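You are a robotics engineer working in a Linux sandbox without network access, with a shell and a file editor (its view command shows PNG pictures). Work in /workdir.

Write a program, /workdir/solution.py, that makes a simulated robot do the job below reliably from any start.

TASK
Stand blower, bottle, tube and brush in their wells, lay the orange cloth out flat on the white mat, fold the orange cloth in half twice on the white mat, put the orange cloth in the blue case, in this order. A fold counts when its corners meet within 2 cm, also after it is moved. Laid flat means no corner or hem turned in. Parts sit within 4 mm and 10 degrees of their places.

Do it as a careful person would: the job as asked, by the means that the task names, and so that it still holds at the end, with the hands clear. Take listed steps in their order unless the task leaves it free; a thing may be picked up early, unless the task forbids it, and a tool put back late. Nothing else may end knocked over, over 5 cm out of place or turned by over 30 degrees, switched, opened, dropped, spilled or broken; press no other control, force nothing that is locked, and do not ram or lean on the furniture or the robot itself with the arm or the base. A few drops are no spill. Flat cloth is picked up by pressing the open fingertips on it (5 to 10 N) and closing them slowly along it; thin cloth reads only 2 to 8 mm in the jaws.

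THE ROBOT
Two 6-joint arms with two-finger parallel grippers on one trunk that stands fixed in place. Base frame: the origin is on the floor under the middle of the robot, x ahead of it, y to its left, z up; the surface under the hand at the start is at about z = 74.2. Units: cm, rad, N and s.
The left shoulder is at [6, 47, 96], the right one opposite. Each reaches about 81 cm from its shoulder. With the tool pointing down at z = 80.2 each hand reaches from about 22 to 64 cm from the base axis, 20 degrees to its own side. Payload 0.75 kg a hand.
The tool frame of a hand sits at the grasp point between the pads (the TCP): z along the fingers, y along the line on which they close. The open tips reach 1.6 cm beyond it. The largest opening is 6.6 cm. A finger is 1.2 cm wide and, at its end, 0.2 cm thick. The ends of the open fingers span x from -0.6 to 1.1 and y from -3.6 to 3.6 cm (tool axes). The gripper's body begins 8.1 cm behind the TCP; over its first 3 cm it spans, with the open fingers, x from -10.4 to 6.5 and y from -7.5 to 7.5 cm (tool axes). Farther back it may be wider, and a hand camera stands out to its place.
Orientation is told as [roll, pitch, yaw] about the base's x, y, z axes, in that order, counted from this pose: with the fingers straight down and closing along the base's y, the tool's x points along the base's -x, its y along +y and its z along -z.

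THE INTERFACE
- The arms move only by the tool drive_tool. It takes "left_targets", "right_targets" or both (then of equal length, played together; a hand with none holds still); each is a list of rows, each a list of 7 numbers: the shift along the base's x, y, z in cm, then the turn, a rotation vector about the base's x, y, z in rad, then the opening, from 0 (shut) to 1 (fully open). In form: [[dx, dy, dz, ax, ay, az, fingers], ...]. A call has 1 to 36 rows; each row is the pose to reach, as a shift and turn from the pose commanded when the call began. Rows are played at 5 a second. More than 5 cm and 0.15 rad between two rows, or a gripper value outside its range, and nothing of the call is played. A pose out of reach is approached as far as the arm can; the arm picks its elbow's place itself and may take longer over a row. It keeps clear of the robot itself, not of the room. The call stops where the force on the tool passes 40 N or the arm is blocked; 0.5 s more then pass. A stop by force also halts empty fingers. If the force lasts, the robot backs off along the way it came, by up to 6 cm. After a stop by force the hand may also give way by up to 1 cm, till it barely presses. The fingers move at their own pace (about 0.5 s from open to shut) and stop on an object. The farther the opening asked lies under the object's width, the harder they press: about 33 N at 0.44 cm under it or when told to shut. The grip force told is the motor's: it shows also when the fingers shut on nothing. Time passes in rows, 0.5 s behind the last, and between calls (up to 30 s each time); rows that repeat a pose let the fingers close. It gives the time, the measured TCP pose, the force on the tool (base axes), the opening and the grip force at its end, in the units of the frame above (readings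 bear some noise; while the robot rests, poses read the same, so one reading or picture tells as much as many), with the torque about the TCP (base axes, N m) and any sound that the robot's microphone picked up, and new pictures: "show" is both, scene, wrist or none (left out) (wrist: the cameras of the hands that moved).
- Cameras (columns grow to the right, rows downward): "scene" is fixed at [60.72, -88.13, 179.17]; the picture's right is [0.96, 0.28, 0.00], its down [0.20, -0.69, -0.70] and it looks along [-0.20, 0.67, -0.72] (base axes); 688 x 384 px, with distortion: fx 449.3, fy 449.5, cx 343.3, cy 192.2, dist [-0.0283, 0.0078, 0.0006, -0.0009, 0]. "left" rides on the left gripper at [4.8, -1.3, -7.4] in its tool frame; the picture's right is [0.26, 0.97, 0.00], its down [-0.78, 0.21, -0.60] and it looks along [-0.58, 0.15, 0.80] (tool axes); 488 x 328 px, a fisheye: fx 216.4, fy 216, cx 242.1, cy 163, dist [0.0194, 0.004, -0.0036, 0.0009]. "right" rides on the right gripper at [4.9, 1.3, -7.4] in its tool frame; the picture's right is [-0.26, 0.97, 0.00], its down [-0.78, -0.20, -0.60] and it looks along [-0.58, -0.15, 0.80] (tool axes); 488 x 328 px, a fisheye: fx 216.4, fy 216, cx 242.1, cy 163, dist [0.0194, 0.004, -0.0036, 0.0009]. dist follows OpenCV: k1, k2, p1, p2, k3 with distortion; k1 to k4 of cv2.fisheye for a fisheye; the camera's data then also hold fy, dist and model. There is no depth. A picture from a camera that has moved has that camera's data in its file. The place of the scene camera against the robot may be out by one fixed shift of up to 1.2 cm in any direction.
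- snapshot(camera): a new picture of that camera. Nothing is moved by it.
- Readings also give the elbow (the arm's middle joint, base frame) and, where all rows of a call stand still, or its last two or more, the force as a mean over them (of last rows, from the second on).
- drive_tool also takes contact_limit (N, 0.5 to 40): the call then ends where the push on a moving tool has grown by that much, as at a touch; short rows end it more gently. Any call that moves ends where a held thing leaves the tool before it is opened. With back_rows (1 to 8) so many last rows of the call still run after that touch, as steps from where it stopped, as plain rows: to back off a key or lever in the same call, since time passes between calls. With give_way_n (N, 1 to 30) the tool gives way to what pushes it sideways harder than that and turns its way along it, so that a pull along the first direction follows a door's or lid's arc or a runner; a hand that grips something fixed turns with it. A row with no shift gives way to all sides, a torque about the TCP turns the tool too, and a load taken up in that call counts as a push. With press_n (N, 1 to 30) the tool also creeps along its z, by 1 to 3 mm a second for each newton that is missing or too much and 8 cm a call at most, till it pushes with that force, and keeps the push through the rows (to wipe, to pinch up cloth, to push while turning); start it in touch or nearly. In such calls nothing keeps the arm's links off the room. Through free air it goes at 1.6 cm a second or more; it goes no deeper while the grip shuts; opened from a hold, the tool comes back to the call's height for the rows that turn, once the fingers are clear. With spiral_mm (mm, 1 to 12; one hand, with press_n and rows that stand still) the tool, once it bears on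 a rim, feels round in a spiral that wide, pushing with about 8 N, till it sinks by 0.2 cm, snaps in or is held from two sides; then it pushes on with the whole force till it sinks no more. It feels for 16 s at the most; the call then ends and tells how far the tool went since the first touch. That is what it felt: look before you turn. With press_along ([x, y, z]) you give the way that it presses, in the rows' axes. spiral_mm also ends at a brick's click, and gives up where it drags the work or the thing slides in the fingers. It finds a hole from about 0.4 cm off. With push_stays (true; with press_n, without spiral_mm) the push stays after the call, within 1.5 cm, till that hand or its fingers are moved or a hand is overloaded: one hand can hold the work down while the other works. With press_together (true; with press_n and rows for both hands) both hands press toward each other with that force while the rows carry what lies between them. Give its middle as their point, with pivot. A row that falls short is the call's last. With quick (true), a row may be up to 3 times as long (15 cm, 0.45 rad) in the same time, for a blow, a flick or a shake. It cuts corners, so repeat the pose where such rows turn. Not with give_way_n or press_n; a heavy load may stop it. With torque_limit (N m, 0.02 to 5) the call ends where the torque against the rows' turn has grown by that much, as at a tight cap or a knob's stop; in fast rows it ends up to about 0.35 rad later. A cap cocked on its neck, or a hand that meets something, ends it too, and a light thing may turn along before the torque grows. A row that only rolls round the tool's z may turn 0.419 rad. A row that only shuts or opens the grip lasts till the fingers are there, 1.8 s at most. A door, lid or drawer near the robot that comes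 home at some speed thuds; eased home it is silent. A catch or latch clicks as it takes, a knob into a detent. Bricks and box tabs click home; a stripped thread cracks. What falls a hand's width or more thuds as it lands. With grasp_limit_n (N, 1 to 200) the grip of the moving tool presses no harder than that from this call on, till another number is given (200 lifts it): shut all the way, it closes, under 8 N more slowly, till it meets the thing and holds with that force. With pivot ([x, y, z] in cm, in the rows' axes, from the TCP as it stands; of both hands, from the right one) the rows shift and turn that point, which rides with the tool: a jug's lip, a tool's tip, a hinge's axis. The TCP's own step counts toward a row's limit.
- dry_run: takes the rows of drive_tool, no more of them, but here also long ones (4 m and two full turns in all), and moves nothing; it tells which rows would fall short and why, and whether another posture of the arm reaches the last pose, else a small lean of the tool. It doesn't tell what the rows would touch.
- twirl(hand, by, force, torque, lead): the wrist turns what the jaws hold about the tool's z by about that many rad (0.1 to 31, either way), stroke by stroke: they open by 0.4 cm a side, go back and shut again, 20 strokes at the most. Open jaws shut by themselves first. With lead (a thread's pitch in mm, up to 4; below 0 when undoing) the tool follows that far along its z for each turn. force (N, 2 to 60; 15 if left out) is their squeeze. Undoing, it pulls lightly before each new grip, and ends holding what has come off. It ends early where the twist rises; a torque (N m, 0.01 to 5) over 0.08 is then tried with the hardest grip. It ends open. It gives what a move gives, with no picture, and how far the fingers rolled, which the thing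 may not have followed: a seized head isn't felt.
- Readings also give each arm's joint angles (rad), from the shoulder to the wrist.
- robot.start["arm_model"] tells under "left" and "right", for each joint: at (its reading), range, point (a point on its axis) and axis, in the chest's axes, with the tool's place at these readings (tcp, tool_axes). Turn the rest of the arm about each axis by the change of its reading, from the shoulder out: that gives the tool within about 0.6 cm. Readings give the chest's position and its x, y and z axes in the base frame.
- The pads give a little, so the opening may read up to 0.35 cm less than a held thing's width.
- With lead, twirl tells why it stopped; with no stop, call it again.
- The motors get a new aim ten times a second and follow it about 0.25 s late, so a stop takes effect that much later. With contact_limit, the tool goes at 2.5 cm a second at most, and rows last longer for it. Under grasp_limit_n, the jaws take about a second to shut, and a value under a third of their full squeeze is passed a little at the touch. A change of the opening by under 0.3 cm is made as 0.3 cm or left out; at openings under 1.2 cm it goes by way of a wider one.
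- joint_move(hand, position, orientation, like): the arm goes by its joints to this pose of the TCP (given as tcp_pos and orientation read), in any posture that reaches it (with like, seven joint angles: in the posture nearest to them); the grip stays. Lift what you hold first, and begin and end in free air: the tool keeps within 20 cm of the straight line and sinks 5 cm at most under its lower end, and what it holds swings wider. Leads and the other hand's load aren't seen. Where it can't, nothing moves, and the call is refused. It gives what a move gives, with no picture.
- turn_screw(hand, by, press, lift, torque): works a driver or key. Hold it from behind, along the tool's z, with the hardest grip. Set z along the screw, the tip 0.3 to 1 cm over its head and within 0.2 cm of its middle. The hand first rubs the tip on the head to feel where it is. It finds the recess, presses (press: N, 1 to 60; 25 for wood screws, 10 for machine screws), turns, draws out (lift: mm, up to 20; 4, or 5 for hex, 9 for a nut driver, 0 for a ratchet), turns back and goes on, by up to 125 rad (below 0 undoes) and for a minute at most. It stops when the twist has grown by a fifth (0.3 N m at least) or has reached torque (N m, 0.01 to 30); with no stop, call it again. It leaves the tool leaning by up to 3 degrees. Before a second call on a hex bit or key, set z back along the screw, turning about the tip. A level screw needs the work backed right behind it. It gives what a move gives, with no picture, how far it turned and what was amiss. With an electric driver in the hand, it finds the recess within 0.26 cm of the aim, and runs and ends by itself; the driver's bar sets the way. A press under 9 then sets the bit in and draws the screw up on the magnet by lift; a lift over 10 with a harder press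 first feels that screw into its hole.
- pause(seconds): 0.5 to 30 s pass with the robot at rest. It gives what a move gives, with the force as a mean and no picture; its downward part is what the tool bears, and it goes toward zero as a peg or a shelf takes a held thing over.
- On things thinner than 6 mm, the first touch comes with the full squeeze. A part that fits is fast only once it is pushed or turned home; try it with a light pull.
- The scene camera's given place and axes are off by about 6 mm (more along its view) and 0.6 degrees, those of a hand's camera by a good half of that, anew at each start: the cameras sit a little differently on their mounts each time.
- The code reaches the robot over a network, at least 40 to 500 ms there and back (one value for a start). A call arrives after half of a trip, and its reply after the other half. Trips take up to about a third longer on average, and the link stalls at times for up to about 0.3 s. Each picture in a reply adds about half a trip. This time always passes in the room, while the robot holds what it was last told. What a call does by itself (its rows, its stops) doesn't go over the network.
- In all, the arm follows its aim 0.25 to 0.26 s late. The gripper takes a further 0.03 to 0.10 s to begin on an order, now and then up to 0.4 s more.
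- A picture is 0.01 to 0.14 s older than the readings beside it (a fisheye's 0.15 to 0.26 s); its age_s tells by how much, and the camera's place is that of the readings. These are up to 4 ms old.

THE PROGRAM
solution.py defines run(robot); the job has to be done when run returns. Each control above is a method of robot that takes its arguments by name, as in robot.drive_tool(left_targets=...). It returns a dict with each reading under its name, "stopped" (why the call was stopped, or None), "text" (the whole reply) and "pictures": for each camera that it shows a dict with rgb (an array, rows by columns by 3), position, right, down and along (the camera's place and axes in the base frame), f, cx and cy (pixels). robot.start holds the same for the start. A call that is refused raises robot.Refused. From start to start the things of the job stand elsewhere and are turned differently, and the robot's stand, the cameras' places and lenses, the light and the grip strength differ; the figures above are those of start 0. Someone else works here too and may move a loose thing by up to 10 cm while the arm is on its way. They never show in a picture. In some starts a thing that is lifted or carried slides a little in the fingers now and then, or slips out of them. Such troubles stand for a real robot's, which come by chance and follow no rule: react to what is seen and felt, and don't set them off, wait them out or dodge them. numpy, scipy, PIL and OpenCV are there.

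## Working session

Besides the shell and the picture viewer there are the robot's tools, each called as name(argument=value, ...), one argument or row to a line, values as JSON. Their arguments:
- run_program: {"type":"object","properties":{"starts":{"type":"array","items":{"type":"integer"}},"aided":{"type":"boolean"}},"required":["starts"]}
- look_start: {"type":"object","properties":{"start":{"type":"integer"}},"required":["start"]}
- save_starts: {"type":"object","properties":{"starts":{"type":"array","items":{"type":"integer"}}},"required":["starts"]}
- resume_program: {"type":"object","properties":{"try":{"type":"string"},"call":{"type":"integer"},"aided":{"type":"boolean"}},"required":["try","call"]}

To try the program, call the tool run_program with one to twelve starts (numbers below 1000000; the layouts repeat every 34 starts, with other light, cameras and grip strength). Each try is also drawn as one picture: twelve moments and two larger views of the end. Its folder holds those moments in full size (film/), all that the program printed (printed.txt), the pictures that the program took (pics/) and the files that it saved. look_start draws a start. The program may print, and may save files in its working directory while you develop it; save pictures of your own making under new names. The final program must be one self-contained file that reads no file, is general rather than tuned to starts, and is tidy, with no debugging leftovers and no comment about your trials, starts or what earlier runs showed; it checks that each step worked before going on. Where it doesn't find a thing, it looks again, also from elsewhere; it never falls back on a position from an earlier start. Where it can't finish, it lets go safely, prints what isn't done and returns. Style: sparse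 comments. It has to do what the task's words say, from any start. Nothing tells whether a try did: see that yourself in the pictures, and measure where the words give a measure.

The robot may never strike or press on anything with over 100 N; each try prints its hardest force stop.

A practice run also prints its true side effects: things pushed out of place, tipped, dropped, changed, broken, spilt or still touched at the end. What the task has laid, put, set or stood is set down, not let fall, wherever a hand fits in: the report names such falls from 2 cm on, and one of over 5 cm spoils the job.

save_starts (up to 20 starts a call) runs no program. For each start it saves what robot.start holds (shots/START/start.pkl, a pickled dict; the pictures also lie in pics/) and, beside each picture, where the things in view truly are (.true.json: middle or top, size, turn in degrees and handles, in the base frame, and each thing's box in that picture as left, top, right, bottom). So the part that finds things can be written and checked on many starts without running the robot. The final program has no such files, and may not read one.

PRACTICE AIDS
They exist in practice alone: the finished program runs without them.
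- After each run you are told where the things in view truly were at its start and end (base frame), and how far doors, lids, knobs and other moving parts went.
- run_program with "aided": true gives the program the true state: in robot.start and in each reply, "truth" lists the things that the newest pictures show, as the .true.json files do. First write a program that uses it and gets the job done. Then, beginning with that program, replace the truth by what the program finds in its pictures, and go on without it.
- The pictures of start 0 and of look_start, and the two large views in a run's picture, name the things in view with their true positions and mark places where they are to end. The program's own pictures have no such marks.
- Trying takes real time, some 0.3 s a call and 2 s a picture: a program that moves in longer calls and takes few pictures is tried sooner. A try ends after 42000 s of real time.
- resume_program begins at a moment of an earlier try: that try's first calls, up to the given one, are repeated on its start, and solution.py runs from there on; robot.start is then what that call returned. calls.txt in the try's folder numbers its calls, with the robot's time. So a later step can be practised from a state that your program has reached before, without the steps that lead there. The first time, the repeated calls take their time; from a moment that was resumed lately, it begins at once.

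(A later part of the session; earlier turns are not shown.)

View /workdir/v/a.png

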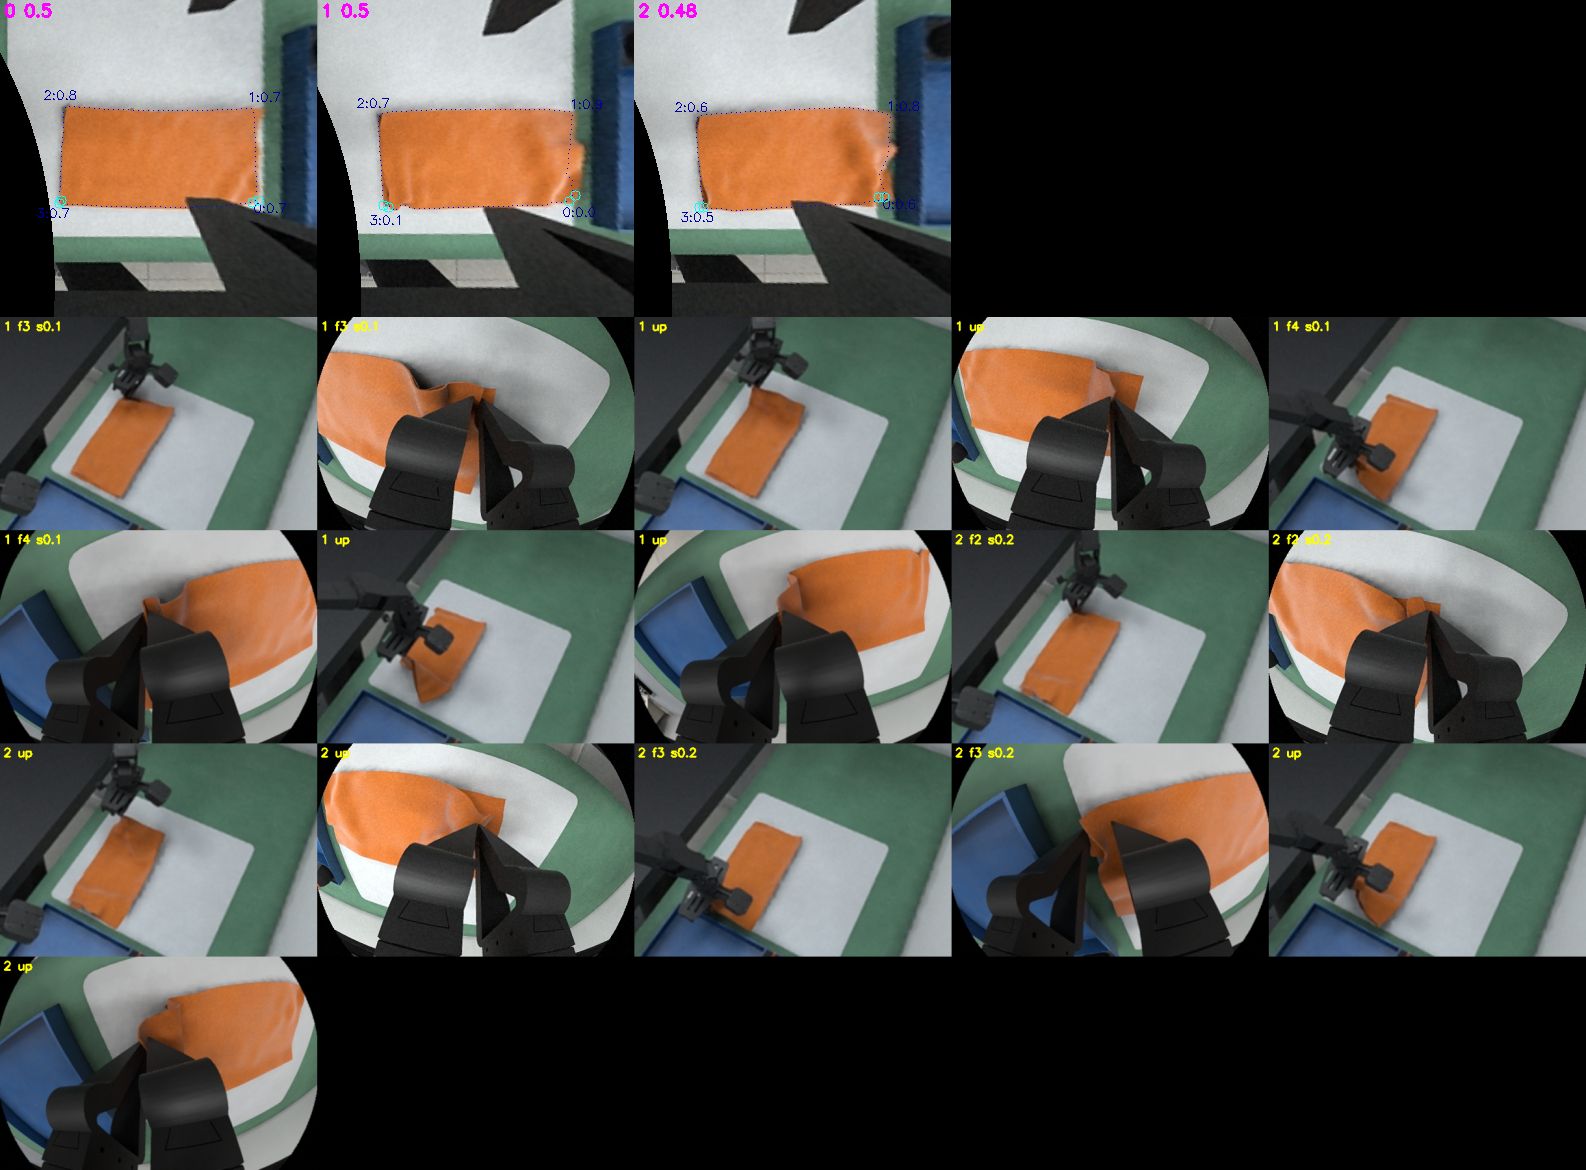

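```bash
cd /workdir; cat >> dev.py <<'E'
def prows(c,arm,poses,grips,press=None):
    # rows as relative tool poses from the present one
    p0,R0=arm.pose
    rows=[[*map(float,p-p0),*map(float,rotvec(R@R0.T)),float(g)] for (p,R),g in zip(poses,grips)]
    k=dict(press_n=press,press_along=[0,0,-1]) if press else {}
    arm.grip=grips[-1]
    return c.call('drive_tool',**{arm.name+'_targets':rows},grasp_limit_n=200,**k)['stopped']
def finger_pose(point,R,sign,w):
    # pose with the finger on the side sign of tool y at point
    return point-R@(TIP+[0,sign*w/2,0]),R
def grip_trial(c,arm,kind,edge,inward,flip,idx,f=4,slope=.05,press=5,lift=7,push=3):
    s=-1 if flip else 1; o0=cc(c); cl=bearing(s*inward); ax=np.cross(inward,UP)
    if kind=='edge':
        w=min(6.6,f+1); g=Grip(edge+(f-w/2)*inward,cl,w,w/2*inward,slope=s*slope); assert c.can_take(arm,g); c.pinch({arm:g},press,200,0.0)
    if kind=='top':
        w=f; g=Grip(edge+(.8+w/2)*inward,cl,w,w/2*inward,slope=s*slope); assert c.can_take(arm,g); c.pinch({arm:g},press,200,0.0); f=f+.8
    if kind=='arc':
        w=f+1; g=Grip(edge+(f-w/2)*inward,cl,w,w/2*inward,slope=s*slope); assert c.can_take(arm,g); c.touch_down({arm:g},press)
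        c.bear_down({arm:[(x/2*inward,(w-x)/6.6) for x in (.6,1.2,1.7,1.7)]},press); w-=1.7
        p,R=arm.pose; inner=p+R@(TIP+[0,s*w/2,0]); sh=np.r_[np.linspace(0,1,7)[1:],1]
        prows(c,arm,[finger_pose(inner,rot(-ax*min(.5,x))@R,s,w*(1-x)) for x in sh],list((1-sh)*w/6.6),press)
    if kind=='scoop':
        w=4.0; R=rot(ax*slope)@attitude(cl-np.pi/2); low=at_height(edge-1.2*inward,MAT_Z)
        c.take_turn(arm); c.go(arm,finger_pose(low+8*UP,R,-s,w),finger_pose(low+.6*UP,R,-s,w),grip=w/6.6); c.land([arm],press)
        log('  landed',arm.pose[0]+arm.pose[1]@(TIP+[0,-s*w/2,0])-low,arm.force)
        c.bear_down({arm:[(x*inward,arm.grip) for x in np.linspace(0,1.2+push,9)[1:]]},press); snap(c,'in',arm); log('  in',cc(c)[idx]-o0[idx])
        p,R=arm.pose; outer=p+R@(TIP+[0,-s*w/2,0]); sh=np.r_[np.linspace(0,1,7)[1:],1]
        prows(c,arm,[finger_pose(outer,rot(-ax*x*.3)@R,-s,w*(1-x)) for x in sh],list((1-sh)*w/6.6),press); f=push
    o1=cc(c); a=arm.opening; snap(c,f'{kind} f{f} s{slope}',arm)
    c.trace({arm:[(arm.tip+lift*UP+.3*lift*inward,cl)]},step=1.2); o2=cc(c)
    log('TRY',kind,arm.name,'f',f,'slope',slope,'F',press,'open',a,arm.opening,c.reading[arm.name+'_grasp_force'],'z',o2[idx,2]-MAT_Z,'moved',(o1-o0)[idx]@inward,'from tip',norm(o2-arm.tip)[idx],'pair',norm(o2[idx[0]]-o2[idx[1]]))
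    c.trace({arm:[(at_height(edge+f*inward,MAT_Z+.6),cl)]},step=1.2)
    c.release({arm:-(f+1)*inward}); log('    back',(cc(c)-o0)[idx].ravel())
class Still:
    def moved_in(s,v): return False
def left_end(c): o=cc(c); return at_height([o[[1,2],0].max()+2,o[[1,2],1].max()],MAT_Z),np.array([0,-1,0.]),True,[1,2]
def right_hem(c): o=cc(c); return at_height([o[[0,3],0].min(),o[[0,3],1].max()+2],MAT_Z),np.array([1,0,0.]),False,[0,3]
E
cat > e29.py <<'E'
def run(robot):
    e=Exp(robot,'/workdir/runs/029_start3/packed')
    def body(c):
        L,R=c.arms; c.outline=Still(); c.off=getattr(c,'off',0); log('SEEN 0',c.off)
        for kind,k in (('edge',dict(f=4,slope=.03)),('scoop',dict(slope=.8,press=3)),('arc',dict(f=3.5)),('top',dict(f=5,slope=0,press=9))):
            grip_trial(c,L,kind,*left_end(c),**k)
            grip_trial(c,R,kind,*right_hem(c),**k)
    record(e.c,robot,body)
E
./build.sh e29.py
```

```text
(no output)
```

resume_program(
  try="045_start3",
  call=405,
  aided=true,
)

```text
start 3: the program ran to its end; ended at 775 s after 43 calls; force stops 0; side effects: none; picture: runs/048_start3/film.png
truly, at the start (base frame, cm): black air blower middle [65.7, 27.0, 79.4], turned -166.0 degrees; white spray bottle middle [56.9, 35.1, 79.1], turned 154.0 degrees; yellow swab tube middle [44.6, 55.5, 78.2], turned 93.0 degrees; red keyboard brush middle [54.5, 29.1, 78.6], turned -87.0 degrees; orange cloth middle [31.4, 35.8, 75.7], its own corners [[27.6, 35.3, 74.1], [34.2, 29.2, 74.1], [34.2, 30.2, 76.7], [34.9, 48.3, 74.2]], 24% lying open; white mat top [43.5, 6.0, 74.2], turned -90.0 degrees; blue case top [37.0, -27.5, 74.4], turned -90.0 degrees; blue case middle [40.2, -27.5, 75.5], turned -90.0 degrees
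truly, at the end (base frame, cm): black air blower middle [51.3, -19.9, 79.8], turned 75.0 degrees; white spray bottle middle [51.5, -26.3, 79.5], turned 95.0 degrees; yellow swab tube middle [51.3, -31.6, 78.6], turned 29.0 degrees; red keyboard brush middle [51.4, -36.6, 79.0], turned -137.0 degrees; orange cloth middle [34.1, 4.7, 74.5], its own corners [[27.6, -10.6, 74.3], [29.7, 18.0, 74.3], [28.8, 19.8, 77.1], [26.1, -8.6, 74.3]], 52% lying open; white mat top [43.5, 6.0, 74.2], turned -90.0 degrees; blue case top [36.8, -27.9, 74.4], turned -90.0 degrees; blue case middle [40.0, -27.9, 75.5], turned -90.0 degrees
FAILED OutOfReach('the right hand cannot reach [ 28. -11.  87.]')
```

```bash
cd /workdir; python3 both.py
```

```text
runs/048_start3
SEEN 0 [-0.11  0.06  0.  ]
  down [-0.05 -0.01 -2.   74.31 10.2 ]
  closing None [(0.95, 32.2)]
  pinched [(0.95, 32.4)] 713.4 own [[28.7, -11.5, 74.3], [30.2, 14.6, 74.3], [30.7, 14.5, 76.5], [28.6, -10.8, 74.3]] open 0.46 top 77.0
TRY edge left f 4 slope 0.03 F 5 open 0.95 0.28 10.4 z [6.9 9.3] moved [2.6 3.1] from tip [1.17 2.37] pair 2.52
    back [ 0.8 -0.5  0.   0.2  1.2  1.9]
  down [ 0.19  0.09  2.1  74.26 11.  ]
  closing None [(0.8, 10.4)]
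  pinched [(0.8, 9.4)] 738.1 own [[30.5, -11.0, 74.5], [30.0, 16.7, 74.3], [28.8, 18.8, 76.0], [31.3, -9.5, 74.9]] open 0.48 top 76.5
TRY edge right f 4 slope 0.03 F 5 open 0.8 0.82 10.0 z [0.1 7.2] moved [1.7 3.3] from tip [8.79 1.91] pair 8.6
    back [-1.3 -0.2  0.  -1.4  0.1  0. ]
  landed [-0.2   0.43  0.16] [-3.2  3.2  6.3]
  in [[ 0.1  0.2  0. ]
 [-0.1  0.   0. ]]
TRY scoop left f 3 slope 0.8 F 3 open 0.23 0.23 33.0 z [ 8.1 11.1] moved [0.5 1.5] from tip [1.67 4.75] pair 3.35
    back [0.1 1.3 0.  0.2 1.4 0.5]
FAILED 775.3 ^^^^^^^^^^^^^^^^^^^^^^^^^^^^^^^^^^^^^^^^^^^^^^^^^^
  File "solution.py", line 611, in move
    return self.follow(paths, grips, rest, **options)
           ~~~~~~~~~~~^^^^^^^^^^^^^^^^^^^^^^^^^^^^^^^
  File "solution.py", line 587, in follow
    plans = {arm: arm.rows([path[i] for i in part], openings[arm][part]) for arm, path in paths.items()}
                  ~~~~~~~~^^^^^^^^^^^^^^^^^^^^^^^^^^^^^^^^^^^^^^^^^^^^^^
  File "solution.py", line 538, in rows
    raise OutOfReach(f"the {self.name} hand cannot reach {np.round(p)}")
<run_path>.OutOfReach: the right hand cannot reach [ 28. -11.  87.]
```

View /workdir/v/a.png

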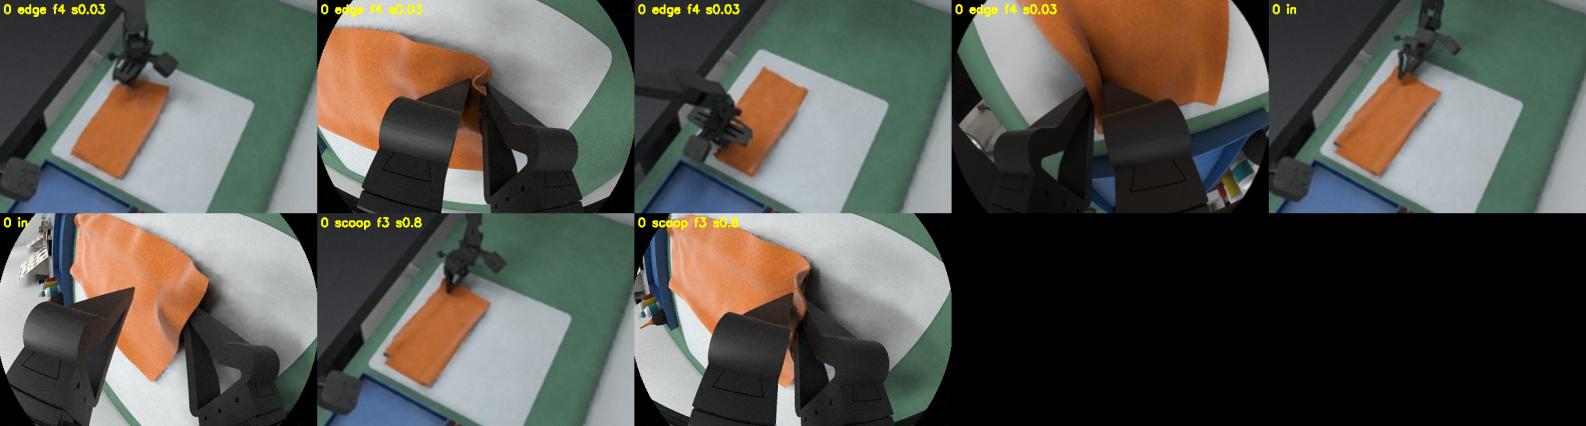

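```bash
cd /workdir; cat > e30.py <<'E'
def sheet_big(): sheet(SNAPS,'big.png',3,1)
def scoop(c,arm,edge,inward,flip,idx,slope=.8,push=3,press=3,w=3.0,lift=7,other=None):
    s=-1 if flip else 1; o0=cc(c); cl=bearing(s*inward); ax=np.cross(inward,UP)
    R=rot(ax*slope)@attitude(cl-np.pi/2); low=at_height(edge-1.2*inward,MAT_Z)
    def tip(): return arm.pose[0]+arm.pose[1]@(TIP+[0,-s*arm.opening/2,0])
    c.go(arm,finger_pose(low+8*UP,R,-s,w),finger_pose(low+.6*UP,R,-s,w),grip=w/6.6); c.land([arm],press)
    log('  landed',tip()-low,arm.force)
    for k in range(2):
        c.bear_down({arm:[(x*inward,arm.grip) for x in np.linspace(0,(1.2+push)/2,5)[1:]]},press); big(c,'in',arm); log('  in',tip()-at_height(edge,MAT_Z),arm.force,(cc(c)[idx]-o0[idx]).ravel())
    p,R=arm.pose; outer=p+R@(TIP+[0,-s*w/2,0]); sh=np.r_[np.linspace(0,1,7)[1:],1]
    prows(c,arm,[finger_pose(outer,R,-s,w*(1-x)) for x in sh],list((1-sh)*w/6.6),press); f=push
    o1=cc(c); a=arm.opening; big(c,'shut',arm)
    c.go(arm,(arm.pose[0]+lift*UP+.3*lift*inward,arm.pose[1]),step=1.2); o2=cc(c); big(c,'up',arm)
    log('TRY',arm.name,'push',push,'slope',slope,'F',press,'open',a,arm.opening,c.reading[arm.name+'_grasp_force'],'z',o2[idx,2]-MAT_Z,'moved',(o1-o0)[idx]@inward,'from tip',norm(o2-arm.tip)[idx],'pair',norm(o2[idx[0]]-o2[idx[1]]))
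    c.go(arm,finger_pose(outer+.5*UP,R,-s,0),step=1.2)
    c.fingers({arm:.3}); c.go(arm,(arm.pose[0]-5*inward,R),(arm.pose[0]-5*inward+7*UP,R),step=1); log('    back',(cc(c)-o0)[idx].ravel())
def big(c,tag,arm):
    im=c.look(arm).rgb[30:250,130:380]; im=cv2.resize(im,None,fx=1.5,fy=1.5,interpolation=cv2.INTER_CUBIC); cv2.putText(im,tag,(5,20),0,.6,(0,0,255),2); SNAPS.append(im); sheet(SNAPS,'sheet.png',4,1)
def run(robot):
    e=Exp(robot,'/workdir/runs/029_start3/packed')
    def body(c):
        L,R=c.arms; c.outline=Still(); log('SEEN 0',c.off); c.take_turn(L)
        for k in (dict(slope=.8),dict(slope=.6),dict(slope=.9,w=4)):
            scoop(c,L,*left_end(c),**k)
    record(e.c,robot,body)
E
./build.sh e30.py
```

```text
(no output)
```

resume_program(
  try="045_start3",
  call=405,
  aided=true,
)

```text
start 3: the program ran to its end; ended at 763 s after 43 calls; force stops 2, the hardest at 44 N; side effects: none; picture: runs/049_start3/film.png
truly, at the start (base frame, cm): black air blower middle [65.7, 27.0, 79.4], turned -166.0 degrees; white spray bottle middle [56.9, 35.1, 79.1], turned 154.0 degrees; yellow swab tube middle [44.6, 55.5, 78.2], turned 93.0 degrees; red keyboard brush middle [54.5, 29.1, 78.6], turned -87.0 degrees; orange cloth middle [31.4, 35.8, 75.7], its own corners [[27.6, 35.3, 74.1], [34.2, 29.2, 74.1], [34.2, 30.2, 76.7], [34.9, 48.3, 74.2]], 24% lying open; white mat top [43.5, 6.0, 74.2], turned -90.0 degrees; blue case top [37.0, -27.5, 74.4], turned -90.0 degrees; blue case middle [40.2, -27.5, 75.5], turned -90.0 degrees
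truly, at the end (base frame, cm): black air blower middle [51.3, -19.9, 79.8], turned 75.0 degrees; white spray bottle middle [51.5, -26.3, 79.5], turned 95.0 degrees; yellow swab tube middle [51.3, -31.6, 78.6], turned 29.0 degrees; red keyboard brush middle [51.4, -36.6, 79.0], turned -137.0 degrees; orange cloth middle [34.7, 13.4, 74.5], its own corners [[26.0, -1.0, 74.3], [30.4, 28.1, 74.1], [30.9, 29.2, 74.3], [24.8, 1.6, 74.3]], 52% lying open; white mat top [43.5, 6.0, 74.2], turned -90.0 degrees; blue case top [36.8, -27.9, 74.4], turned -90.0 degrees; blue case middle [40.0, -27.9, 75.5], turned -90.0 degrees; silver upright middle [33.5, -75.0, 77.0], turned -90.0 degrees
```

```bash
cd /workdir; python3 both.py
```

```text
runs/049_start3
SEEN 0 [-0.11  0.06  0.  ]
  landed [-0.16  0.32  0.16] [-5.5  7.8 11. ]
  in [-0.2  -0.58  0.31] [-1.7  1.3  1.7] [ 0.  -0.4  0.   0.  -0.5  0. ]
STOP 9 stopped in row 4 (left hand): the force on the tool passed its limit at 44 N (the readings are from after the stop); the commanded pose is now the measured one
  in [ 0.26 -1.76  0.22] [ 1.2 -1.5  0.8] [ 0.4 -1.7  0.   0.3 -1.6 -0.4]
TRY left push 3 slope 0.8 F 3 open 0.25 0.25 7.7 z [0.1 6.5] moved [1.1 1.8] from tip [7.42 2.42] pair 6.74
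    back [0.5 4.6 0.  0.8 4.2 0.1]
  landed [-0.52  0.24  0.16] [-2.9  2.5  5.4]
STOP 20 stopped in row 4 (left hand): the force on the tool passed its limit at 44 N (the readings are from after the stop); the commanded pose is now the measured one
  in [-0.54  0.75  0.11] [ 0.  -4.6  3.3] [0. 0. 0. 0. 0. 0.]
  in [-0.8  -0.51  0.35] [-2.2  1.6  0.6] [-0.1 -0.5  0.1 -0.1 -0.5  0.2]
TRY left push 3 slope 0.6 F 3 open 0.3 0.28 5.8 z [0.1 7.1] moved [-0.4  1.1] from tip [7.69 1.31] pair 7.58
    back [ 0.4  1.9  0.   0.3  1.8 -0.2]
  landed [ 0.22 -0.    0.2 ] [-4.5  3.8  8.6]
  in [ 0.24 -0.73  0.28] [-2.6  1.7  2.5] [ 0.  -0.6  0.   0.1 -0.3  0.1]
  in [ 0.48 -2.87  0.19] [-2.6  2.9  8. ] [ 0.4 -2.6  0.   0.3 -2.3 -0.2]
TRY left push 3 slope 0.9 F 3 open 0.75 0.8 15.1 z [0.1 7. ] moved [3.  2.7] from tip [8.55 2.32] pair 7.94
    back [ 0.2  4.4 -0.2  0.9  5.6 -0.3]
```

View /workdir/v/a.png

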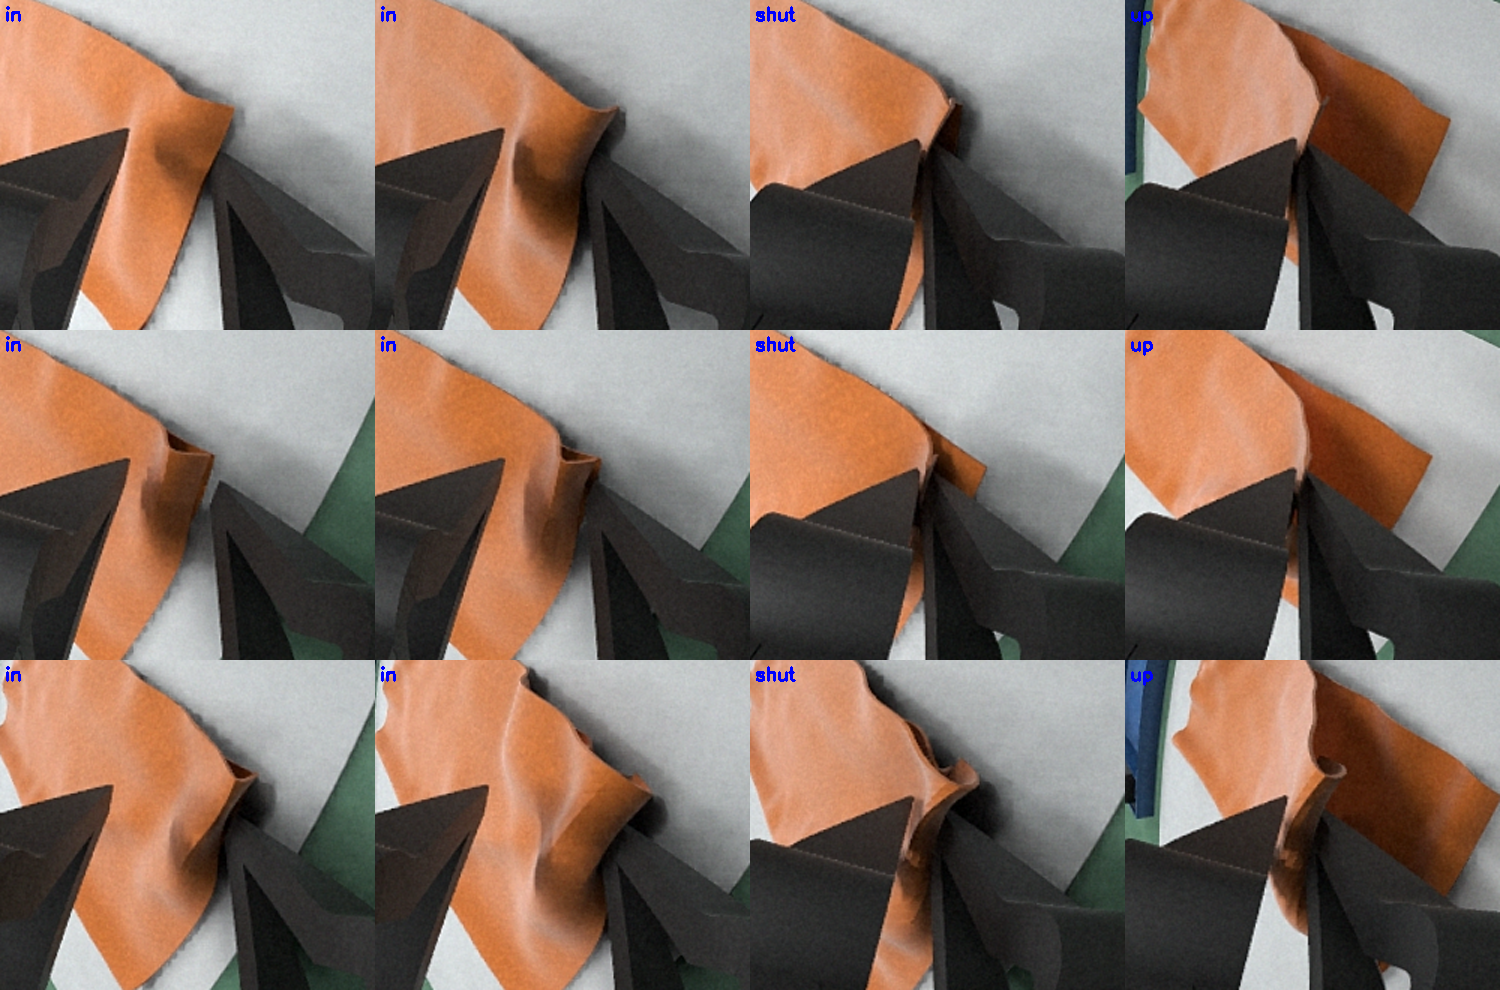

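```bash
cd /workdir; cat >> dev.py <<'E'
def rel(c,tag):
    o=cc(c); m=o.mean(0); p=pairs(c)
    log(tag,'mid',m[:2],' '.join(f'{i}:({a:.1f} {b:.1f} {z:.1f})' for i,(a,b,z) in enumerate(np.c_[(o-m)[:,:2],o[:,2]-MAT_Z])),'pairs',p,[(a.opening,c.reading[a.name+'_grasp_force']) for a in c.arms if a.opening<1.5],'top',truth(c,'cloth')['top_z'])
def big(c,tag,arm):
    im=c.look(arm).rgb[10:260,100:400]; im=cv2.resize(im,None,fx=1.05,fy=1.05,interpolation=cv2.INTER_CUBIC); cv2.putText(im,tag,(5,20),0,.6,(0,0,255),2); SNAPS.append(im); sheet(SNAPS,'sheet.png',5,1)
def snap(c,tag,*arms):
    v=c.scene(); p=cc(c).mean(0) if truth(c,'cloth') else c.mat.centre; t=truth(c,'cloth'); p=np.array(t['centre']) if t else p
    u=v.project(p).astype(int); im=cv2.copyMakeBorder(v.rgb,100,100,100,100,0)[u[1]+40:u[1]+150,u[0]+35:u[0]+165]
    im=cv2.resize(im,(315,262),interpolation=cv2.INTER_CUBIC); cv2.putText(im,f'{len(NOTES)} {tag}',(5,20),0,.6,(255,255,0),2); SNAPS.append(im); sheet(SNAPS,"sheet.png",5,1)
    for a in arms: big(c,tag,a)
E
cat > e31.py <<'E'
def run(robot):
    e=Exp(robot,'/workdir/runs/029_start3/packed')
    def body(c):
        c.cloth_at=c.mat.point(-6,-3); o=seen(c,32); nr,fr,fl,nl=q=o.quad(); L,R=c.arms
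        u=unit(fr+fl-nr-nl); v=np.cross(UP,u); m=q.mean(0)-.7*u
        g=Grip(m,bearing(v),6.5); assert c.can_take(R,g)
        c.pinch({R:g},9,200); rel(c,'pinch'); snap(c,'pinch',R)
        def go(*w,lean=0,**k): c.draw({R:[(m+y*v+z*UP,g.closing) for y,z in w]},step=1.5,leans={R:lean*v},**k)
        go((0,8),(3,15.5),rest=4); rel(c,'hang'); snap(c,'hang',R)
        go((1,13),(-3,10),(-9,5)); rel(c,'low'); snap(c,'low')
        go((-13.5,2),lean=.5); rel(c,'down'); snap(c,'down',R)
        c.release({R:-3*v+2.5*UP},{R:.5*v}); rel(c,'free')
        o=seen(c,27); c.park(L); log('CALL',c.ncalls)
        nr,fr,fl,nl=o.quad(); inward=unit(nl+fl-nr-fr); f=4.5; w=5.8
        g=Grip((nr+fr)/2+(f-w/2)*inward,bearing(inward),w,w/2*inward,slope=.03); assert c.can_take(R,g)
        c.pinch({R:g},5,200); rel(c,'pinch'); snap(c,'pinch',R)
        K=c.case; cl=g.closing+wrap(K.yaw+np.pi/2-g.closing)
        def at(d,z): return K.point(0,K.HALF-d,K.FLOOR+z),cl
        c.draw({R:[(R.tip+7.5*UP+inward,g.closing)]},step=1.2); rel(c,'up'); snap(c,'up',R)
        c.draw({R:[at(0,8.5),at(5,8)]},step=1.2); rel(c,'wall'); snap(c,'wall')
        c.draw({R:[at(11,5.5)]},step=1.2); rel(c,'over'); snap(c,'over')
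        LL={R:.5*K.R[:,1]}
        c.draw({R:[at(15,2)]},step=1.2,leans=LL); rel(c,'down')
        c.release({R:2.5*(UP-K.R[:,1])},LL); rel(c,'free'); c.cloth_at=K.point(0,0,74.4); seen(c,27)
    record(e.c,robot,body)
E
./build.sh e31.py
```

```text
(no output)
```

resume_program(
  try="045_start3",
  call=405,
  aided=true,
)

```text
start 3: the program ran to its end; ended at 799 s after 61 calls; force stops 0; side effects: none; picture: runs/050_start3/film.png
truly, at the start (base frame, cm): black air blower middle [65.7, 27.0, 79.4], turned -166.0 degrees; white spray bottle middle [56.9, 35.1, 79.1], turned 154.0 degrees; yellow swab tube middle [44.6, 55.5, 78.2], turned 93.0 degrees; red keyboard brush middle [54.5, 29.1, 78.6], turned -87.0 degrees; orange cloth middle [31.4, 35.8, 75.7], its own corners [[27.6, 35.3, 74.1], [34.2, 29.2, 74.1], [34.2, 30.2, 76.7], [34.9, 48.3, 74.2]], 24% lying open; white mat top [43.5, 6.0, 74.2], turned -90.0 degrees; blue case top [37.0, -27.5, 74.4], turned -90.0 degrees; blue case middle [40.2, -27.5, 75.5], turned -90.0 degrees
truly, at the end (base frame, cm): black air blower middle [51.3, -19.9, 79.8], turned 75.0 degrees; white spray bottle middle [51.5, -26.3, 79.5], turned 95.0 degrees; yellow swab tube middle [51.3, -31.6, 78.6], turned 29.0 degrees; red keyboard brush middle [51.4, -36.6, 79.0], turned -137.0 degrees; orange cloth middle [36.5, -26.8, 75.1], its own corners [[29.5, -19.0, 74.6], [29.3, -20.4, 74.6], [29.0, -20.3, 75.1], [28.9, -22.4, 74.8]], 26% lying open; white mat top [43.5, 6.0, 74.2], turned -90.0 degrees; blue case top [36.8, -27.9, 74.4], turned -90.0 degrees; blue case middle [40.0, -27.9, 75.5], turned -90.0 degrees
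```

```bash
cd /workdir; python3 both.py
```

```text
runs/050_start3
SEEN 0 698.9 area 433 True (0.5, 75.7) 0:0.63*0 1:0.78 2:0.79 3:0.73*1
   sides [14.62 28.91 14.95 30.03] [1.06 0.13 0.18 0.59] 0.46 pairs [29.8   0.69 29.4   0.85 30.21 29.  ] own [[29.4, -12.6, 74.3], [29.3, 17.2, 74.3], [28.9, 17.6, 74.7], [29.1, -11.8, 74.3]] open 0.5 top 75.7
  down [ 0.08  0.2   0.38 74.43 11.2 ]
  closing None [(0.33, 10.6)]
  pinched [(0.33, 10.1)] 721.5 own [[28.5, -9.0, 74.3], [29.0, 14.4, 74.3], [28.5, 14.5, 74.6], [28.4, -8.2, 74.4]] open 0.41 top 77.7
pinch mid [28.49  2.98] 0:(-0.1 -11.9 0.1) 1:(0.4 11.5 0.1) 2:(-0.1 11.6 0.4) 3:(-0.2 -11.1 0.2) pairs [23.41  0.59 22.7   0.81 23.5  22.61] [(0.33, 10.1)] top 77.7
hang mid [29.62  4.36] 0:(0.2 -0.9 0.2) 1:(0.5 0.0 1.7) 2:(-1.0 1.9 2.1) 3:(0.4 -1.0 1.6) pairs [1.77 2.45 3.26 1.42 3.59 1.01] [(0.33, 10.5)] top 90.9
low mid [29.07  2.56] 0:(0.1 1.1 0.1) 1:(0.3 1.2 0.3) 2:(-0.5 1.4 0.6) 3:(0.0 -3.7 0.3) pairs [0.3  0.88 5.13 4.81 0.84 4.91] [(0.33, 10.1)] top 82.6
down mid [28.97  0.48] 0:(0.4 1.7 0.1) 1:(0.2 0.7 0.2) 2:(-0.5 0.8 0.4) 3:(-0.2 -3.1 0.1) pairs [1.02 0.73 3.92 4.84 1.31 3.82] [(0.33, 10.0)] top 79.7
free mid [28.97  0.51] 0:(0.4 1.6 0.1) 1:(0.2 0.7 0.2) 2:(-0.5 0.7 0.3) 3:(-0.2 -3.1 0.1) pairs [1.02 0.71 3.82 4.74 1.29 3.72] [] top 77.0
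SEEN 1 746.8 area 224 True (0.26, 77.0) 0:0.33 1:0.00 2:0.00 3:0.00 4:0.27 5:0.05*0
   sides [15.08 14.75 14.85 15.99] [1.41 1.05 0.92 1.09] 0.46 pairs [1.02 0.71 3.82 4.74 1.29 3.72] own [[29.5, 2.1, 74.3], [29.3, 1.1, 74.4], [28.6, 1.2, 74.5], [28.9, -2.6, 74.3]] open 0.26 top 77.0
CALL [30]
  down [-0.09  0.05  1.86 74.32  7.9 ]
  closing None [(0.3, 32.9)]
  pinched [(0.3, 32.5)] 763.0 own [[29.4, 2.8, 74.3], [29.0, 1.7, 74.4], [28.4, 1.4, 74.7], [28.8, -2.0, 74.3]] open 0.23 top 77.9
pinch mid [28.79  1.03] 0:(0.5 1.8 0.1) 1:(0.1 0.7 0.2) 2:(-0.5 0.4 0.5) 3:(-0.1 -3.0 0.1) pairs [1.17 0.73 3.45 4.84 1.77 3.71] [(0.3, 32.5)] top 77.9
up mid [28.57 -0.87] 0:(0.2 1.8 0.1) 1:(0.0 0.6 0.2) 2:(-0.5 0.6 0.8) 3:(0.2 -3.1 0.9) pairs [1.22 0.78 3.77 4.96 1.56 3.77] [(0.3, 32.8)] top 84.2
wall mid [ 29.37 -13.02] 0:(0.4 1.4 0.1) 1:(0.1 0.1 0.4) 2:(-0.4 0.2 0.6) 3:(-0.2 -1.6 1.8) pairs [1.37 0.55 2.17 3.5  1.53 2.22] [(0.3, 33.1)] top 85.3
over mid [ 28.52 -19.59] 0:(0.2 1.5 0.3) 1:(0.1 0.1 0.4) 2:(-0.2 0.4 0.9) 3:(-0.0 -2.0 0.6) pairs [1.31 0.62 2.33 3.42 1.32 2.11] [(0.3, 32.7)] top 82.7
down mid [ 29.04 -20.52] 0:(0.4 1.5 0.3) 1:(0.2 0.1 0.4) 2:(-0.2 0.3 0.8) 3:(-0.2 -1.8 0.6) pairs [1.42 0.6  2.11 3.37 1.43 1.95] [(0.3, 33.1)] top 78.8
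free mid [ 29.07 -20.47] 0:(0.3 1.5 0.4) 1:(0.1 0.1 0.4) 2:(-0.2 0.2 0.9) 3:(-0.3 -1.9 0.6) pairs [1.41 0.59 2.12 3.46 1.48 2.05] [] top 77.5
SEEN 2 798.4 area 233 True (0.26, 77.5) 0:0.52 1:0.59 2:0.44 3:0.14*0
   sides [15.2  14.72 15.43 15.6 ] [0.12 0.35 0.03 0.89] 0.23 pairs [1.41 0.59 2.12 3.46 1.48 2.05] own [[29.5, -19.0, 74.6], [29.3, -20.4, 74.6], [29.0, -20.3, 75.1], [28.9, -22.4, 74.8]] open 0.26 top 77.5
```

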